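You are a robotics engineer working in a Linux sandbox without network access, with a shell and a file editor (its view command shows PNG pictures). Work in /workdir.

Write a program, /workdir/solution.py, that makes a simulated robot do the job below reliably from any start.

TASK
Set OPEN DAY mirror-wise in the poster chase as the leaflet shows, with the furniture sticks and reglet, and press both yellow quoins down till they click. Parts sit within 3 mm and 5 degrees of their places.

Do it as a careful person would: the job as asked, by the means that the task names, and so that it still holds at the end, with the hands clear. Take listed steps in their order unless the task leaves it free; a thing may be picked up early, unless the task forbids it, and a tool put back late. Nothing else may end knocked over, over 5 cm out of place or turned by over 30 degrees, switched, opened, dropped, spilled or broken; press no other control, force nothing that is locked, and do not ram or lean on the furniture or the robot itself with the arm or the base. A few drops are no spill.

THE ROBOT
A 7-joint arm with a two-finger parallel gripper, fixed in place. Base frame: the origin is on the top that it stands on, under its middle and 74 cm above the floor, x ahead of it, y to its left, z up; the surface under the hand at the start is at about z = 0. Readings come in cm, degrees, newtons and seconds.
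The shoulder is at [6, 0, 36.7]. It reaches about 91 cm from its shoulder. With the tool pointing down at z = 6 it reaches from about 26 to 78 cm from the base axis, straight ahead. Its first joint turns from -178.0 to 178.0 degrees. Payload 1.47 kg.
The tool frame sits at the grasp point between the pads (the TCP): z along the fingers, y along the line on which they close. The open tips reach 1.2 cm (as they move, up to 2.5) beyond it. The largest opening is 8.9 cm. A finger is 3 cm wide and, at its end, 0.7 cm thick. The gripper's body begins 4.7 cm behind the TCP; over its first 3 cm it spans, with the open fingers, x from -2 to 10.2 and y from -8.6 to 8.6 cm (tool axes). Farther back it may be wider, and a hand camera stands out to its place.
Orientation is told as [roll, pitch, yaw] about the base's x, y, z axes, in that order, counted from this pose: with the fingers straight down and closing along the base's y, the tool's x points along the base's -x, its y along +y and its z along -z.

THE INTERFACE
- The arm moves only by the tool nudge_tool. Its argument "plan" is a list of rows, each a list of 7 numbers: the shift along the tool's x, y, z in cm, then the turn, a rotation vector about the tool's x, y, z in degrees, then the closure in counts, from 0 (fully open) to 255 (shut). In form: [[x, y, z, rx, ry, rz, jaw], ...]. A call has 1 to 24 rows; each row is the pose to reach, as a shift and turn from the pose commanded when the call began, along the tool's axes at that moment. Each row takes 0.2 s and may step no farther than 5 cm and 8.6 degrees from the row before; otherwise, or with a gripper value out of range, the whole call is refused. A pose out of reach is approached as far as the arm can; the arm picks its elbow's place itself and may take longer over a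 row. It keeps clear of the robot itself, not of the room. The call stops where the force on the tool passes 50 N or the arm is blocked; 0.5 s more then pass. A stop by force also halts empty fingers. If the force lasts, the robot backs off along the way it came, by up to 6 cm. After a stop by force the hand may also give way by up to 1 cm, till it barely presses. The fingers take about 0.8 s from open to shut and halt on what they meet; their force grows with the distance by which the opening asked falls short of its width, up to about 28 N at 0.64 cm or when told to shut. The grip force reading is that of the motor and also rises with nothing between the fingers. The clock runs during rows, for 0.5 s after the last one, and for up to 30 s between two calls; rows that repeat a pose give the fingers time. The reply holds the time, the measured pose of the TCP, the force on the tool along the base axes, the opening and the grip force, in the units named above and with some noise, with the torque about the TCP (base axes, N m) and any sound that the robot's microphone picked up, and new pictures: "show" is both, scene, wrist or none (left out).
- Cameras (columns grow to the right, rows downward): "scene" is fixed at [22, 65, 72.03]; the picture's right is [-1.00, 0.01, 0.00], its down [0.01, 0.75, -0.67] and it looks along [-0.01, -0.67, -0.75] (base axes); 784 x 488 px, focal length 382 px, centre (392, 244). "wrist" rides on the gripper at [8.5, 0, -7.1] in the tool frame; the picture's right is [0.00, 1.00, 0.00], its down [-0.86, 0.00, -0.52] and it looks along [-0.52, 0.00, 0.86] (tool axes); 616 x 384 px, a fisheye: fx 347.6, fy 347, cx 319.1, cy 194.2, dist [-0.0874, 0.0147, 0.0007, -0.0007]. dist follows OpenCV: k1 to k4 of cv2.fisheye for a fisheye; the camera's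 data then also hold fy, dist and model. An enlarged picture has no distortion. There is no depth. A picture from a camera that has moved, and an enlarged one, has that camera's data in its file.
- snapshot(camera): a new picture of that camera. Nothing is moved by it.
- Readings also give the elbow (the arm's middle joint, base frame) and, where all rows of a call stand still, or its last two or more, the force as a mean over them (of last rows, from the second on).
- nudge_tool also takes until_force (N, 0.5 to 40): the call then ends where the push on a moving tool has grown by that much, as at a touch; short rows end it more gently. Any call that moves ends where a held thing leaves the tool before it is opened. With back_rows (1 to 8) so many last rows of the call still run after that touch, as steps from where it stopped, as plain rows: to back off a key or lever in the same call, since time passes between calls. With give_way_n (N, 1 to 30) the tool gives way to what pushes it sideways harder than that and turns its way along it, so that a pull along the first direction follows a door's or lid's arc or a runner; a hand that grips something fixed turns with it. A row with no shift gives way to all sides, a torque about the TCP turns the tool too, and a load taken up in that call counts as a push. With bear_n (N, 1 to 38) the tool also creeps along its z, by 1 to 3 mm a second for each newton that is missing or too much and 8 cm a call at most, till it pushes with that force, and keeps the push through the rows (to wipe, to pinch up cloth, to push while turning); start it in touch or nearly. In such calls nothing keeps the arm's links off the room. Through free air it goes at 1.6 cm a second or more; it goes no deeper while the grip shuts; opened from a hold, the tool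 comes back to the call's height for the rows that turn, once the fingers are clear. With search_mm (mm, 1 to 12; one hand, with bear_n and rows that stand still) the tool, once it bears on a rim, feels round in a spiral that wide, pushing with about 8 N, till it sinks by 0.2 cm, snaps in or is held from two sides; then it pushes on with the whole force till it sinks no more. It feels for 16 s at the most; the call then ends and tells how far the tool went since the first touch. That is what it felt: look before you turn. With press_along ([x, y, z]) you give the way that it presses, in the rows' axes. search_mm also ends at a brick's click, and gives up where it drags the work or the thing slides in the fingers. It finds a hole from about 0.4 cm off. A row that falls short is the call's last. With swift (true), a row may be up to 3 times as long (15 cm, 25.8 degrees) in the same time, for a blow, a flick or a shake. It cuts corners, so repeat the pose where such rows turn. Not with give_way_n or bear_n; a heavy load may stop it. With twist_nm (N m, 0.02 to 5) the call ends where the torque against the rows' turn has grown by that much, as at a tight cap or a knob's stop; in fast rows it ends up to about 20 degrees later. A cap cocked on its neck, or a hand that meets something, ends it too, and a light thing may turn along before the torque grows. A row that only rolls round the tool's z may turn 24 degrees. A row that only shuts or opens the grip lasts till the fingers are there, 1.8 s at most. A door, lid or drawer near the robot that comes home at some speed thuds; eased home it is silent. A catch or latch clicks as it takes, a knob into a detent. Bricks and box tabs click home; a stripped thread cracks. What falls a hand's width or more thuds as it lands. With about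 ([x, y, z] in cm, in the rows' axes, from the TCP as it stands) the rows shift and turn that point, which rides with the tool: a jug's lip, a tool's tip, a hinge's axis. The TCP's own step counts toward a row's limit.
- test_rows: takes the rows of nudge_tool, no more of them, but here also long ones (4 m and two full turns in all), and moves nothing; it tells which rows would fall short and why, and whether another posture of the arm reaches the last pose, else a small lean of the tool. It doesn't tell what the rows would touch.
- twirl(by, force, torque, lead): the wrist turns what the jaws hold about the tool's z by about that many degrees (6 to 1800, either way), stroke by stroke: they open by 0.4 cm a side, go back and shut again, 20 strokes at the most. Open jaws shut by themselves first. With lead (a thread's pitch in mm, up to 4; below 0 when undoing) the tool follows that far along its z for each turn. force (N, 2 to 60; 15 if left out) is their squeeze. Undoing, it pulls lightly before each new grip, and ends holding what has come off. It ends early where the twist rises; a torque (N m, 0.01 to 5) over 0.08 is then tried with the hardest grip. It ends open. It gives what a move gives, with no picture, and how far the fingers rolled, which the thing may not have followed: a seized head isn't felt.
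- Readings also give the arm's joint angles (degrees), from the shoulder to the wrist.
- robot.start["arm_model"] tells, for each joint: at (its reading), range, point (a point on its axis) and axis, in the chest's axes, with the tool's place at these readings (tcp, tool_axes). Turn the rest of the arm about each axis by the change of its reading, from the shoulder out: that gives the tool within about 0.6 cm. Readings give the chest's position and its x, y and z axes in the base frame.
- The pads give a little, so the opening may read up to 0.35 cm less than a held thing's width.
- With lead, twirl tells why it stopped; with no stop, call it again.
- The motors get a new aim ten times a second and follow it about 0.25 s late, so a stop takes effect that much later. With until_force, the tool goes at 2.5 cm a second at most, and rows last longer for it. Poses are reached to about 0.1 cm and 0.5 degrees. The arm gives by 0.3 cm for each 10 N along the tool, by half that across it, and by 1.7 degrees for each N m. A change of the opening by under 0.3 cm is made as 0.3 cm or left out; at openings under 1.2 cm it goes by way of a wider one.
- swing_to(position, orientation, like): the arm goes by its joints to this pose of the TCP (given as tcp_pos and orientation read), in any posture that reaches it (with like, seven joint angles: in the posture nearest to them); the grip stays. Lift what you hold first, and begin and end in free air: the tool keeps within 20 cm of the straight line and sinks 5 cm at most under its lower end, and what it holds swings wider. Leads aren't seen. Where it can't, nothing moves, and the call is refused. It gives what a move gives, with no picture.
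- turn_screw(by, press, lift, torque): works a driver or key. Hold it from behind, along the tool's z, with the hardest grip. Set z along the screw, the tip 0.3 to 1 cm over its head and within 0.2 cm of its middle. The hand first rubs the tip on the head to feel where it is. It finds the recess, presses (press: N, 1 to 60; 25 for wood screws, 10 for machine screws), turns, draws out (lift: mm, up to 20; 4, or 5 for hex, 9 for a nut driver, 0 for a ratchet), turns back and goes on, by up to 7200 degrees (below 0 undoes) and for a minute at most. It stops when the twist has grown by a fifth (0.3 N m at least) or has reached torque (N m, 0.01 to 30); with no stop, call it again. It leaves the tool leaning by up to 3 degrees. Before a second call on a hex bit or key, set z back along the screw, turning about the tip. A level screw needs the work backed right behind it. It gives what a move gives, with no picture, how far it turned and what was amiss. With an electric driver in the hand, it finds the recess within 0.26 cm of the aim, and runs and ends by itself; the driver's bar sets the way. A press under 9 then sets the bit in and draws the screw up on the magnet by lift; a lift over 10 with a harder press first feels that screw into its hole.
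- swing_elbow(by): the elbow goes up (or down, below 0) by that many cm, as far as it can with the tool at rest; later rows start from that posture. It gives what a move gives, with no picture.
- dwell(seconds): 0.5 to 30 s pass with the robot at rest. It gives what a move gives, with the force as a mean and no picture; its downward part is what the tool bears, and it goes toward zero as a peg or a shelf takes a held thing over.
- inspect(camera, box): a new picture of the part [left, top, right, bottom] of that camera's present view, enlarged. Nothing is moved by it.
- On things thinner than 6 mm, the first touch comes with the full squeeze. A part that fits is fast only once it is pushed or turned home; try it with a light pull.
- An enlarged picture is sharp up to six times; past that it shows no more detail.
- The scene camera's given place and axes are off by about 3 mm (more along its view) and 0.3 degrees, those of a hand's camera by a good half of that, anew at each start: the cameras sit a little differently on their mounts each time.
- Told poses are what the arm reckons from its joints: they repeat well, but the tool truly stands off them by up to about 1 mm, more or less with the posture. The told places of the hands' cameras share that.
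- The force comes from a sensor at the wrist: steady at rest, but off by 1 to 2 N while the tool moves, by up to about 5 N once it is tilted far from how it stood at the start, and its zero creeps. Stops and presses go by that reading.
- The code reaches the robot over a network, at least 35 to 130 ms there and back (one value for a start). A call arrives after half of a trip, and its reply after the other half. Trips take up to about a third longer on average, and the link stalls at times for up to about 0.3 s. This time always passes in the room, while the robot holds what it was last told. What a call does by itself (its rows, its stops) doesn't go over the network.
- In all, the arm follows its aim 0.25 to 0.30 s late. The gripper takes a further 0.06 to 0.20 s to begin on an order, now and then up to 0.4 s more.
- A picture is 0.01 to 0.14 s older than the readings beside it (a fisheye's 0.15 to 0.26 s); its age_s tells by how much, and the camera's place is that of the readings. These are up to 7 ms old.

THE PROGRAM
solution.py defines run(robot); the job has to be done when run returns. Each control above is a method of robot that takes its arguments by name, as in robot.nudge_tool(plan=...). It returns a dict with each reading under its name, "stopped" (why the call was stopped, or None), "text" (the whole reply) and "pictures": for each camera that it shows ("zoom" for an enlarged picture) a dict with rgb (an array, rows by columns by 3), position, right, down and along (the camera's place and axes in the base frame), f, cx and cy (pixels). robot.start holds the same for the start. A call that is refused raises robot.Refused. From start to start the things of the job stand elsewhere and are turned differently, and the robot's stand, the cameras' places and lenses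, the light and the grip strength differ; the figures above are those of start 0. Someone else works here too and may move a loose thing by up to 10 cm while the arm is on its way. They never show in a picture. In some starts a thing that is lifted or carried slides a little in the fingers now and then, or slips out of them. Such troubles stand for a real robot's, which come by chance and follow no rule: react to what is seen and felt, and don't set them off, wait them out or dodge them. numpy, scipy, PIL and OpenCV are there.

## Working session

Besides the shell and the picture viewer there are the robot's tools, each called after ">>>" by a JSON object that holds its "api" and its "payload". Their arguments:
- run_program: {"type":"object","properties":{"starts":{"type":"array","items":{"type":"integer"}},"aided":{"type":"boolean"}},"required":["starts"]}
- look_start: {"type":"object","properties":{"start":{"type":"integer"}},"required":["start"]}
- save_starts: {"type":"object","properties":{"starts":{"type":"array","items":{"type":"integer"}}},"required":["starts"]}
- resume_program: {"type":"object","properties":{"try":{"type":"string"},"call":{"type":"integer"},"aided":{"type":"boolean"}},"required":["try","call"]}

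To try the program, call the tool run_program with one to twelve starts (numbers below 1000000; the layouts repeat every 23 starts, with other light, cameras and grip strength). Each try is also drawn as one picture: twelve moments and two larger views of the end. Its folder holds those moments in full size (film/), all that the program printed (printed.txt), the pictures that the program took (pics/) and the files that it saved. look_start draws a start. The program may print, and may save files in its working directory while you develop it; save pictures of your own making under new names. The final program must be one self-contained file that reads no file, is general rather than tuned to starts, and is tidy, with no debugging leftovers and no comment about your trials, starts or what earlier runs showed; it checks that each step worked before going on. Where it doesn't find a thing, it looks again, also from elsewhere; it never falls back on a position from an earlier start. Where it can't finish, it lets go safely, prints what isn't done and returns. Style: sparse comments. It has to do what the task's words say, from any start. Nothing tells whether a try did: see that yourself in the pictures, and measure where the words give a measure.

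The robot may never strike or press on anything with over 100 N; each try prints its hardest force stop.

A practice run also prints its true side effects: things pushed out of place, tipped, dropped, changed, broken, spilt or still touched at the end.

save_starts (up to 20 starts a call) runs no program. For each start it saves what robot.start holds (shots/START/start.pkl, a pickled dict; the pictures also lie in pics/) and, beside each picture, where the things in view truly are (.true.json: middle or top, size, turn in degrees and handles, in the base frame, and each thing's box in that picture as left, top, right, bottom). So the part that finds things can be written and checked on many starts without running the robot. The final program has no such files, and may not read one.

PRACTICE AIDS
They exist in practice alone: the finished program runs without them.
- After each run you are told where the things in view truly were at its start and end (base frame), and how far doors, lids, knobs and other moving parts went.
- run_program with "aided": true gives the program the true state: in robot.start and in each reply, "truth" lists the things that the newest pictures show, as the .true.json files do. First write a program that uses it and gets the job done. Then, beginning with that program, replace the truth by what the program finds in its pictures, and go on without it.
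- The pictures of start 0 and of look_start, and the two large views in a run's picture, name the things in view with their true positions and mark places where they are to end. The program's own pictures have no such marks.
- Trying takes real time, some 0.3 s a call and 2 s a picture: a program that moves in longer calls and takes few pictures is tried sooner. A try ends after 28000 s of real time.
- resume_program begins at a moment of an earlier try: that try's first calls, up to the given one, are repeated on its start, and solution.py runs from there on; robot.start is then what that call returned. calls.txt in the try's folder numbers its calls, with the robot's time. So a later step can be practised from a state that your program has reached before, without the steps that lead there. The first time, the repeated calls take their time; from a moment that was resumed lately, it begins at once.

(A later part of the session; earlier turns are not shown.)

>>> {"api": "run_program", "payload": {"starts": [43,24,25,26,27,28,29,31]}}

```text
start 43: the program ran to its end; ended at 142 s after 86 calls; force stops 6, the hardest at 205 N; side effects: none; picture: runs/019_start43/film.png
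truly, at the start (base frame, cm): poster chase middle [47.2, 8.5, 1.0], turned 175.0 degrees; letter o block middle [84.7, -6.3, 1.2], turned 117.0 degrees; letter p block middle [57.1, -7.9, 1.2], turned 130.0 degrees; letter e block middle [89.0, 1.3, 1.2], turned -141.0 degrees; letter n block middle [73.4, 10.4, 1.2], turned 47.0 degrees; letter d block middle [71.2, -5.4, 1.2], turned -32.0 degrees; letter a block middle [67.0, 20.4, 1.2], turned -44.0 degrees; letter y block middle [49.4, -11.5, 1.2], turned -88.0 degrees; short furniture stick middle [16.6, 13.3, 0.8], turned 62.0 degrees; short furniture stick middle [27.6, 22.8, 0.8], turned -4.0 degrees; thin reglet middle [27.9, 12.3, 0.8], turned 121.0 degrees; long furniture stick middle [22.9, -5.9, 0.8], turned -70.0 degrees; long quoin middle [33.0, -6.5, 0.6], turned -146.0 degrees; short quoin middle [52.9, 23.3, 0.6], turned 127.0 degrees; leaflet middle [47.8, -26.8, 13.3], turned -179.0 degrees; relief ink tin middle [1.0, -32.0, 2.8], turned 165.0 degrees
truly, at the end (base frame, cm): poster chase middle [47.2, 8.5, 1.0], turned 175.0 degrees; letter o block middle [84.7, -6.3, 1.2], turned 117.0 degrees; letter p block middle [57.1, -7.9, 1.2], turned 130.0 degrees; letter e block middle [89.0, 1.3, 1.2], turned -141.0 degrees; letter n block middle [73.4, 10.4, 1.2], turned 47.0 degrees; letter d block middle [71.2, -5.4, 1.2], turned -32.0 degrees; letter a block middle [67.0, 20.4, 1.2], turned -44.0 degrees; letter y block middle [49.4, -11.5, 1.2], turned -88.0 degrees; short furniture stick middle [15.3, -31.4, 0.8], turned -106.0 degrees; short furniture stick middle [27.6, 22.8, 0.8], turned -4.0 degrees; thin reglet middle [27.9, 12.3, 0.8], turned 121.0 degrees; long furniture stick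 middle [22.9, -5.9, 0.8], turned -70.0 degrees; long quoin middle [33.0, -6.5, 0.6], turned -146.0 degrees; short quoin middle [52.9, 23.3, 0.6], turned 127.0 degrees; relief ink tin middle [1.0, -32.0, 2.8], turned 165.0 degrees; proof press carriage middle [7.5, -60.0, 22.5], slid to 0.0 (shut 0.0, open 60.0)
truly, parts that move: proof press carriage slides from 0 (shut) to 600 (open) mm: 0 at the start, 0 to 0 on the way, 0 at the end; proof press roller turns from 0 (shut) to 360 (open) degrees: 0 at the start, 0 to 0 on the way, 0 at the end
the force on the tool passed its limit at 205 N (the readings are from after the stop); the commanded pose is now the measured one; looking again
the force on the tool passed its limit at 72 N (the readings are from after the stop); the commanded pose is now the measured one; looking again
the force on the tool passed its limit at 157 N (the readings are from after the stop); the commanded pose is now the measured one; looking again
the force on the tool passed its limit at 106 N (the readings are from after the stop); the commanded pose is now the measured one; looking again
the hand fell short; looking again
the hand fell short; looking again
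not done: head stick, letter N, letter E, letter P, letter O, reglet, letter Y, letter A, letter D, foot stick, side stick, long quoin, short quoin
too many troubles
done 0/13, clock 142, real 210, calls 86

start 24: the program ran to its end; ended at 980 s after 613 calls; force stops 0; side effects: none; picture: runs/019_start24/film.png
truly, at the start (base frame, cm): poster chase middle [46.1, 19.2, 1.0], turned -176.0 degrees; letter o block middle [77.1, 10.7, 1.2], turned 133.0 degrees; letter p block middle [72.0, 19.4, 1.2], turned 83.0 degrees; letter e block middle [76.3, -1.9, 1.2], turned -54.0 degrees; letter n block middle [41.4, 0.3, 1.2], turned 118.0 degrees; letter d block middle [57.0, 1.5, 1.2], turned -143.0 degrees; letter a block middle [70.5, 29.3, 1.2], turned 87.0 degrees; letter y block middle [86.5, 7.8, 1.2], turned -1.0 degrees; short furniture stick middle [46.8, 36.7, 0.8], turned 22.0 degrees; short furniture stick middle [29.8, 30.5, 0.8], turned -103.0 degrees; thin reglet middle [22.4, 3.7, 0.8], turned 157.0 degrees; long furniture stick middle [21.4, 19.1, 0.8], turned -173.0 degrees; long quoin middle [20.4, 27.9, 0.6], turned -98.0 degrees; short quoin middle [13.3, 33.0, 0.6], turned 82.0 degrees
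truly, at the end (base frame, cm): poster chase middle [46.1, 19.2, 1.0], turned -176.0 degrees; letter o block middle [43.0, 15.3, 1.6], turned -176.0 degrees; letter p block middle [46.5, 15.5, 1.6], turned -176.0 degrees; letter e block middle [49.5, 15.7, 1.6], turned -176.0 degrees; letter n block middle [52.8, 16.0, 1.6], turned -176.0 degrees; letter d block middle [42.8, 21.2, 1.6], turned -176.0 degrees; letter a block middle [47.3, 21.5, 1.6], turned -176.0 degrees; letter y block middle [51.9, 21.8, 1.6], turned -176.0 degrees; short furniture stick middle [48.1, 12.3, 1.2], turned 4.0 degrees; short furniture stick middle [47.2, 24.9, 1.2], turned -176.0 degrees; thin reglet middle [47.7, 18.6, 1.2], turned -176.0 degrees; long furniture stick middle [40.1, 18.8, 1.2], turned -86.0 degrees; long quoin middle [47.1, 26.5, 1.5], turned 4.0 degrees; short quoin middle [38.5, 18.7, 1.5], turned 5.0 degrees; letter b block middle [63.0, 10.9, 1.2], turned -176.0 degrees; leaflet middle [46.3, -15.6, 13.3], turned -177.0 degrees
truly, parts that move: proof press carriage slides from 0 (shut) to 600 (open) mm: 0 at the start, 0 to 0 on the way, 0 at the end; proof press roller turns from 0 (shut) to 360 (open) degrees: 0 at the start, 0 to 0 on the way, 0 at the end
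the Y is not where it was; looking again
the foot stick met something on its way down; looking again
stopped in row 5: the held thing left the tool; the commanded pose is now the measured one; looking again
OPEN DAY is set and locked
done 13/13, clock 980, real 1020, calls 613

start 25: the program ran to its end; ended at 1195 s after 772 calls; force stops 0; side effects: none; picture: runs/019_start25/film.png
truly, at the start (base frame, cm): poster chase middle [39.4, -19.8, 1.0], turned 135.0 degrees; letter o block middle [56.4, -26.2, 1.2], turned -19.0 degrees; letter p block middle [56.0, -47.8, 1.2], turned 62.0 degrees; letter e block middle [74.5, -42.3, 1.2], turned 54.0 degrees; letter n block middle [52.8, -9.5, 1.2], turned -3.0 degrees; letter d block middle [23.9, -30.0, 1.2], turned -56.0 degrees; letter a block middle [42.8, -56.6, 1.2], turned -55.0 degrees; letter y block middle [41.1, -43.6, 1.2], turned -21.0 degrees; short furniture stick middle [20.0, 10.8, 0.8], turned -167.0 degrees; short furniture stick middle [25.0, -2.1, 0.8], turned 22.0 degrees; thin reglet middle [11.6, -18.2, 0.8], turned 118.0 degrees; long furniture stick middle [19.0, -11.6, 0.8], turned 129.0 degrees; long quoin middle [34.0, 6.3, 0.6], turned -169.0 degrees; short quoin middle [42.7, -4.1, 0.6], turned -146.0 degrees
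truly, at the end (base frame, cm): poster chase middle [39.4, -19.8, 1.0], turned 135.0 degrees; letter o block middle [34.4, -20.1, 1.6], turned -45.0 degrees; letter p block middle [36.9, -22.5, 1.6], turned 135.0 degrees; letter e block middle [39.1, -24.7, 1.6], turned 135.0 degrees; letter n block middle [41.4, -27.0, 1.6], turned -45.0 degrees; letter d block middle [38.8, -16.0, 1.6], turned 135.0 degrees; letter a block middle [41.9, -19.2, 1.6], turned 135.0 degrees; letter y block middle [45.2, -22.4, 1.6], turned 135.0 degrees; short furniture stick middle [35.5, -25.9, 1.2], turned -45.0 degrees; short furniture stick middle [44.4, -16.9, 1.2], turned -45.0 degrees; thin reglet middle [40.0, -21.4, 1.2], turned -45.0 degrees; long furniture stick middle [35.1, -15.6, 1.2], turned -135.0 degrees; long quoin middle [45.5, -15.7, 1.5], turned -45.0 degrees; short quoin middle [34.0, -14.5, 1.5], turned 135.0 degrees; letter b block middle [45.2, -36.8, 1.2], turned 139.0 degrees; leaflet middle [11.8, -40.6, 13.3], turned 140.0 degrees
the held thing left the tool; the commanded pose is now the measured one; looking again
the reglet is not where it was; looking again
the reglet is not where it was; looking again
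the reglet is not where it was; looking again
the long quoin does not sit in the fingers as it should; looking again
the long quoin does not sit in the fingers as it should; looking again
the long quoin does not sit in the fingers as it should; looking again
OPEN DAY is set and locked
done 13/13, clock 1195, real 1209, calls 772

start 26: the program ran to its end; ended at 920 s after 589 calls; force stops 0; side effects: none; picture: runs/019_start26/film.png
truly, at the start (base frame, cm): poster chase middle [46.0, 9.0, 1.0], turned 180.0 degrees; letter o block middle [62.5, 9.5, 1.2], turned -24.0 degrees; letter p block middle [72.0, 22.0, 1.2], turned 127.0 degrees; letter e block middle [85.6, -11.6, 1.2], turned -146.0 degrees; letter n block middle [65.4, -9.5, 1.2], turned 80.0 degrees; letter d block middle [74.2, -8.4, 1.2], turned 148.0 degrees; letter a block middle [52.4, 24.2, 1.2], turned 149.0 degrees; letter y block middle [73.5, 9.1, 1.2], turned -169.0 degrees; short furniture stick middle [25.9, -4.2, 0.8], turned -55.0 degrees; short furniture stick middle [26.8, 17.0, 0.8], turned -170.0 degrees; thin reglet middle [54.3, -5.7, 0.8], turned -11.0 degrees; long furniture stick middle [20.6, 4.9, 0.8], turned -179.0 degrees; long quoin middle [12.9, 26.3, 0.6], turned 121.0 degrees; short quoin middle [15.7, 17.7, 0.6], turned -121.0 degrees; leaflet middle [35.3, -24.5, 13.3], turned -177.0 degrees; letter b block middle [63.0, 0.9, 1.2], turned -176.0 degrees
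truly, at the end (base frame, cm): poster chase middle [46.0, 9.0, 1.0], turned 180.0 degrees; letter o block middle [42.7, 5.3, 1.6], turned 0.0 degrees; letter p block middle [46.1, 5.3, 1.6], turned -180.0 degrees; letter e block middle [49.2, 5.3, 1.6], turned 180.0 degrees; letter n block middle [52.4, 5.3, 1.6], turned 0.0 degrees; letter d block middle [42.9, 11.2, 1.6], turned -180.0 degrees; letter a block middle [47.4, 11.2, 1.6], turned -180.0 degrees; letter y block middle [52.0, 11.2, 1.6], turned -180.0 degrees; short furniture stick middle [47.5, 14.6, 1.2], turned 0.0 degrees; short furniture stick middle [47.5, 1.9, 1.2], turned 180.0 degrees; thin reglet middle [47.5, 8.3, 1.2], turned 0.0 degrees; long furniture stick middle [39.9, 9.0, 1.2], turned -90.0 degrees; long quoin middle [47.5, 16.2, 1.5], turned 180.0 degrees; short quoin middle [13.8, 18.5, 0.6], turned -129.0 degrees; letter b block middle [63.0, 0.9, 1.2], turned -176.0 degrees; leaflet middle [35.3, -24.5, 13.3], turned -177.0 degrees
truly, parts that move: proof press carriage slides from 0 (shut) to 600 (open) mm: 0 at the start, 0 to 0 on the way, 0 at the end; proof press roller turns from 0 (shut) to 360 (open) degrees: 0 at the start, 0 to 0 on the way, 0 at the end
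the held thing left the tool; the commanded pose is now the measured one; looking again
stopped in row 4: the held thing left the tool; the commanded pose is now the measured one; looking again
stopped in row 4: the held thing left the tool; the commanded pose is now the measured one; looking again
stopped in row 4: the held thing left the tool; the commanded pose is now the measured one; looking again
the fingers did not get hold of the short quoin; looking again
the hand fell short; looking again
there is no way to take the short quoin; looking again
there is no way to take the short quoin; looking again
there is no way to take the short quoin; looking again
there is no way to take the short quoin; looking again
not done: short quoin
too many troubles
done 12/13, clock 920, real 983, calls 589

start 27: the program ran to its end; ended at 967 s after 615 calls; force stops 0; side effects: none; picture: runs/019_start27/film.png
truly, at the start (base frame, cm): poster chase middle [45.1, 13.0, 1.0], turned 178.0 degrees; letter o block middle [64.2, 23.4, 1.2], turned 157.0 degrees; letter p block middle [69.3, 13.5, 1.2], turned -4.0 degrees; letter e block middle [77.2, 13.8, 1.2], turned -150.0 degrees; letter n block middle [69.2, -4.5, 1.2], turned 16.0 degrees; letter d block middle [82.8, 4.7, 1.2], turned -45.0 degrees; letter a block middle [41.0, 30.5, 1.2], turned -57.0 degrees; letter y block middle [79.6, -11.4, 1.2], turned -170.0 degrees; short furniture stick middle [20.8, 23.6, 0.8], turned 150.0 degrees; short furniture stick middle [25.9, 12.1, 0.8], turned 170.0 degrees; thin reglet middle [24.1, -6.3, 0.8], turned 179.0 degrees; long furniture stick middle [21.5, 3.0, 0.8], turned -155.0 degrees; long quoin middle [6.2, 29.5, 0.6], turned 54.0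 degrees; short quoin middle [30.9, 27.7, 0.6], turned -4.0 degrees; letter b block middle [63.0, 5.9, 1.2], turned -176.0 degrees; leaflet middle [38.6, -23.5, 13.3], turned -180.0 degrees
truly, at the end (base frame, cm): poster chase middle [45.1, 13.0, 1.0], turned 178.0 degrees; letter o block middle [41.7, 9.4, 1.6], turned 178.0 degrees; letter p block middle [45.1, 9.3, 1.6], turned 178.0 degrees; letter e block middle [48.2, 9.2, 1.6], turned 178.0 degrees; letter n block middle [51.4, 9.0, 1.6], turned -2.0 degrees; letter d block middle [42.1, 15.3, 1.6], turned 178.0 degrees; letter a block middle [46.6, 15.2, 1.6], turned 178.0 degrees; letter y block middle [51.2, 15.0, 1.6], turned 178.0 degrees; short furniture stick middle [46.9, 18.5, 1.2], turned 178.0 degrees; short furniture stick middle [46.4, 5.9, 1.2], turned 178.0 degrees; thin reglet middle [46.6, 12.2, 1.2], turned 178.0 degrees; long furniture stick middle [39.1, 13.3, 1.2], turned -92.0 degrees; long quoin middle [46.9, 20.1, 1.5], turned -2.0 degrees; short quoin middle [37.6, 13.3, 1.5], turned 178.0 degrees; letter b block middle [63.0, 5.9, 1.2], turned -176.0 degrees; leaflet middle [38.6, -23.5, 13.3], turned -180.0 degrees
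truly, parts that move: proof press carriage slides from 0 (shut) to 600 (open) mm: 0 at the start, 0 to 0 on the way, 0 at the end; proof press roller turns from 0 (shut) to 360 (open) degrees: 0 at the start, 0 to 0 on the way, 0 at the end
the held thing left the tool; the commanded pose is now the measured one; looking again
the long quoin does not stay in one place; looking again
OPEN DAY is set and locked
done 13/13, clock 967, real 1050, calls 615

start 28: the program ran to its end; ended at 834 s after 527 calls; force stops 0; side effects: none; picture: runs/019_start28/film.png
truly, at the start (base frame, cm): poster chase middle [49.9, 5.5, 1.0], turned 0.0 degrees; letter o block middle [36.5, 24.2, 1.2], turned 142.0 degrees; letter p block middle [24.0, -2.3, 1.2], turned -94.0 degrees; letter e block middle [60.1, -10.3, 1.2], turned -96.0 degrees; letter n block middle [67.0, -1.4, 1.2], turned -69.0 degrees; letter d block middle [20.7, 21.9, 1.2], turned 149.0 degrees; letter a block middle [32.8, -5.1, 1.2], turned 42.0 degrees; letter y block middle [44.6, 27.0, 1.2], turned 30.0 degrees; short furniture stick middle [83.5, -10.7, 0.8], turned 164.0 degrees; short furniture stick middle [56.1, 21.4, 0.8], turned -156.0 degrees; thin reglet middle [68.9, 24.6, 0.8], turned 59.0 degrees; long furniture stick middle [71.0, 13.0, 0.8], turned 12.0 degrees; long quoin middle [69.5, -8.2, 0.6], turned -148.0 degrees; short quoin middle [83.5, 2.2, 0.6], turned -69.0 degrees
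truly, at the end (base frame, cm): poster chase middle [49.9, 5.5, 1.0], turned 0.0 degrees; letter o block middle [53.3, 9.2, 1.6], turned -180.0 degrees; letter p block middle [49.7, 9.2, 1.6], turned 0.0 degrees; letter e block middle [46.7, 9.2, 1.6], turned 0.0 degrees; letter n block middle [43.4, 9.2, 1.6], turned 0.0 degrees; letter d block middle [53.0, 3.3, 1.6], turned 0.0 degrees; letter a block middle [48.5, 3.3, 1.6], turned 0.0 degrees; letter y block middle [43.9, 3.2, 1.6], turned 0.0 degrees; short furniture stick middle [48.5, -0.1, 1.2], turned -180.0 degrees; short furniture stick middle [48.4, 12.5, 1.2], turned -180.0 degrees; thin reglet middle [48.4, 6.2, 1.2], turned 0.0 degrees; long furniture stick middle [56.0, 5.5, 1.2], turned 90.0 degrees; long quoin middle [48.4, -1.7, 1.5], turned 180.0 degrees; short quoin middle [57.5, 5.5, 1.5], turned 0.0 degrees; letter b block middle [32.0, 14.1, 1.2], turned 4.0 degrees; leaflet middle [51.6, 43.4, 13.3], turned -1.0 degrees
the P is not where it was; looking again
OPEN DAY is set and locked
done 13/13, clock 834, real 890, calls 527

start 29: the program ran to its end; ended at 892 s after 567 calls; force stops 0; side effects: none; picture: runs/019_start29/film.png
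truly, at the start (base frame, cm): poster chase middle [46.7, 14.8, 1.0], turned -177.0 degrees; letter o block middle [68.1, 27.8, 1.2], turned -87.0 degrees; letter p block middle [86.9, 13.8, 1.2], turned -73.0 degrees; letter e block middle [64.7, 14.5, 1.2], turned -57.0 degrees; letter n block middle [66.0, -12.6, 1.2], turned -36.0 degrees; letter d block middle [44.7, 30.4, 1.2], turned -3.0 degrees; letter a block middle [78.7, 5.5, 1.2], turned 82.0 degrees; letter y block middle [64.1, -4.1, 1.2], turned -179.0 degrees; short furniture stick middle [29.0, -6.0, 0.8], turned -172.0 degrees; short furniture stick middle [22.7, 10.5, 0.8], turned -125.0 degrees; thin reglet middle [30.3, 23.3, 0.8], turned -87.0 degrees; long furniture stick middle [12.5, 28.0, 0.8], turned -178.0 degrees; long quoin middle [45.2, -1.4, 0.6], turned 142.0 degrees; short quoin middle [21.9, 21.0, 0.6], turned 105.0 degrees; leaflet middle [37.1, -21.1, 13.3], turned -175.0 degrees; proof press carriage middle [7.5, -55.0, 22.5], slid to 0.0 (shut 0.0, open 60.0)
truly, at the end (base frame, cm): poster chase middle [46.7, 14.8, 1.0], turned -177.0 degrees; letter o block middle [43.6, 10.9, 1.6], turned -177.0 degrees; letter p block middle [47.1, 11.1, 1.6], turned -177.0 degrees; letter e block middle [50.1, 11.2, 1.6], turned -177.0 degrees; letter n block middle [53.4, 11.4, 1.6], turned 3.0 degrees; letter d block middle [43.5, 16.8, 1.6], turned -177.0 degrees; letter a block middle [48.0, 17.1, 1.6], turned -177.0 degrees; letter y block middle [52.6, 17.3, 1.6], turned -177.0 degrees; short furniture stick middle [48.0, 20.4, 1.2], turned -177.0 degrees; short furniture stick middle [48.6, 7.8, 1.2], turned -177.0 degrees; thin reglet middle [48.3, 14.1, 1.2], turned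 -177.0 degrees; long furniture stick middle [40.7, 14.4, 1.2], turned -87.0 degrees; long quoin middle [47.8, 22.0, 1.5], turned -177.0 degrees; short quoin middle [39.2, 14.4, 1.5], turned 4.0 degrees; letter b block middle [63.0, 5.9, 1.2], turned -176.0 degrees; leaflet middle [37.1, -21.1, 13.3], turned -175.0 degrees
truly, parts that move: proof press carriage slides from 0 (shut) to 600 (open) mm: 0 at the start, 0 to 0 on the way, 0 at the end; proof press roller turns from 0 (shut) to 360 (open) degrees: 0 at the start, 0 to 0 on the way, 0 at the end
the P is not where it was; looking again
OPEN DAY is set and locked
done 13/13, clock 892, real 948, calls 567

start 31: the program ran to its end; ended at 903 s after 603 calls; force stops 0; side effects: none; picture: runs/019_start31/film.png
truly, at the start (base frame, cm): poster chase middle [36.4, -36.2, 1.0], turned 48.0 degrees; letter o block middle [26.6, -7.2, 1.2], turned -137.0 degrees; letter p block middle [19.4, 2.1, 1.2], turned -161.0 degrees; letter e block middle [32.1, 2.9, 1.2], turned 96.0 degrees; letter n block middle [17.4, -30.4, 1.2], turned 42.0 degrees; letter d block middle [51.4, -18.4, 1.2], turned 135.0 degrees; letter a block middle [21.6, -20.7, 1.2], turned 0.0 degrees; letter y block middle [43.0, -4.4, 1.2], turned 129.0 degrees; short furniture stick middle [51.4, -49.1, 0.8], turned 143.0 degrees; short furniture stick middle [56.0, -46.1, 0.8], turned -45.0 degrees; thin reglet middle [61.5, -28.5, 0.8], turned 16.0 degrees; long furniture stick middle [64.1, -39.3, 0.8], turned 69.0 degrees; long quoin middle [58.5, -61.0, 0.6], turned 161.0 degrees; short quoin middle [46.9, -55.2, 0.6], turned -109.0 degrees; letter v block middle [8.6, -13.5, 1.2], turned -43.0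 degrees
truly, at the end (base frame, cm): poster chase middle [36.4, -36.2, 1.0], turned 48.0 degrees; letter o block middle [35.8, -31.2, 1.6], turned 48.0 degrees; letter p block middle [33.5, -33.8, 1.6], turned 48.0 degrees; letter e block middle [31.5, -36.1, 1.6], turned 48.0 degrees; letter n block middle [29.3, -38.6, 1.6], turned 48.0 degrees; letter d block middle [40.1, -35.4, 1.6], turned 48.0 degrees; letter a block middle [37.1, -38.7, 1.6], turned 48.0 degrees; letter y block middle [34.0, -42.2, 1.6], turned 48.0 degrees; short furniture stick middle [30.1, -32.6, 1.2], turned 48.0 degrees; short furniture stick middle [39.5, -41.0, 1.2], turned -132.0 degrees; thin reglet middle [34.8, -36.8, 1.2], turned -132.0 degrees; long furniture stick middle [40.4, -31.7, 1.2], turned 138.0 degrees; long quoin middle [40.8, -42.1, 1.5], turned 48.0 degrees; short quoin middle [41.4, -30.5, 1.5], turned 49.0 degrees; letter b block middle [32.6, -12.6, 1.2], turned -41.0 degrees; letter v block middle [8.6, -13.5, 1.2], turned -43.0 degrees
the held thing left the tool; the commanded pose is now the measured one; looking again
stopped in row 4: the held thing left the tool; the commanded pose is now the measured one; looking again
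stopped in row 4: the held thing left the tool; the commanded pose is now the measured one; looking again
OPEN DAY is set and locked
done 13/13, clock 903, real 965, calls 603
```

```bash
cd /workdir && wc -l src/*.py && ls runs | tail -20
```

```text
  291 src/1_model.py
  480 src/2_vision.py
  247 src/3_arm.py
  382 src/4_bench.py
  522 src/5_job.py
 1922 total
013_start5
014_start13
014_start18
014_start20
014_start7
015_start18
015_start30
015_start36
015_start43
016_start36
017_start36
018_start36
019_start24
019_start25
019_start26
019_start27
019_start28
019_start29
019_start31
019_start43
```

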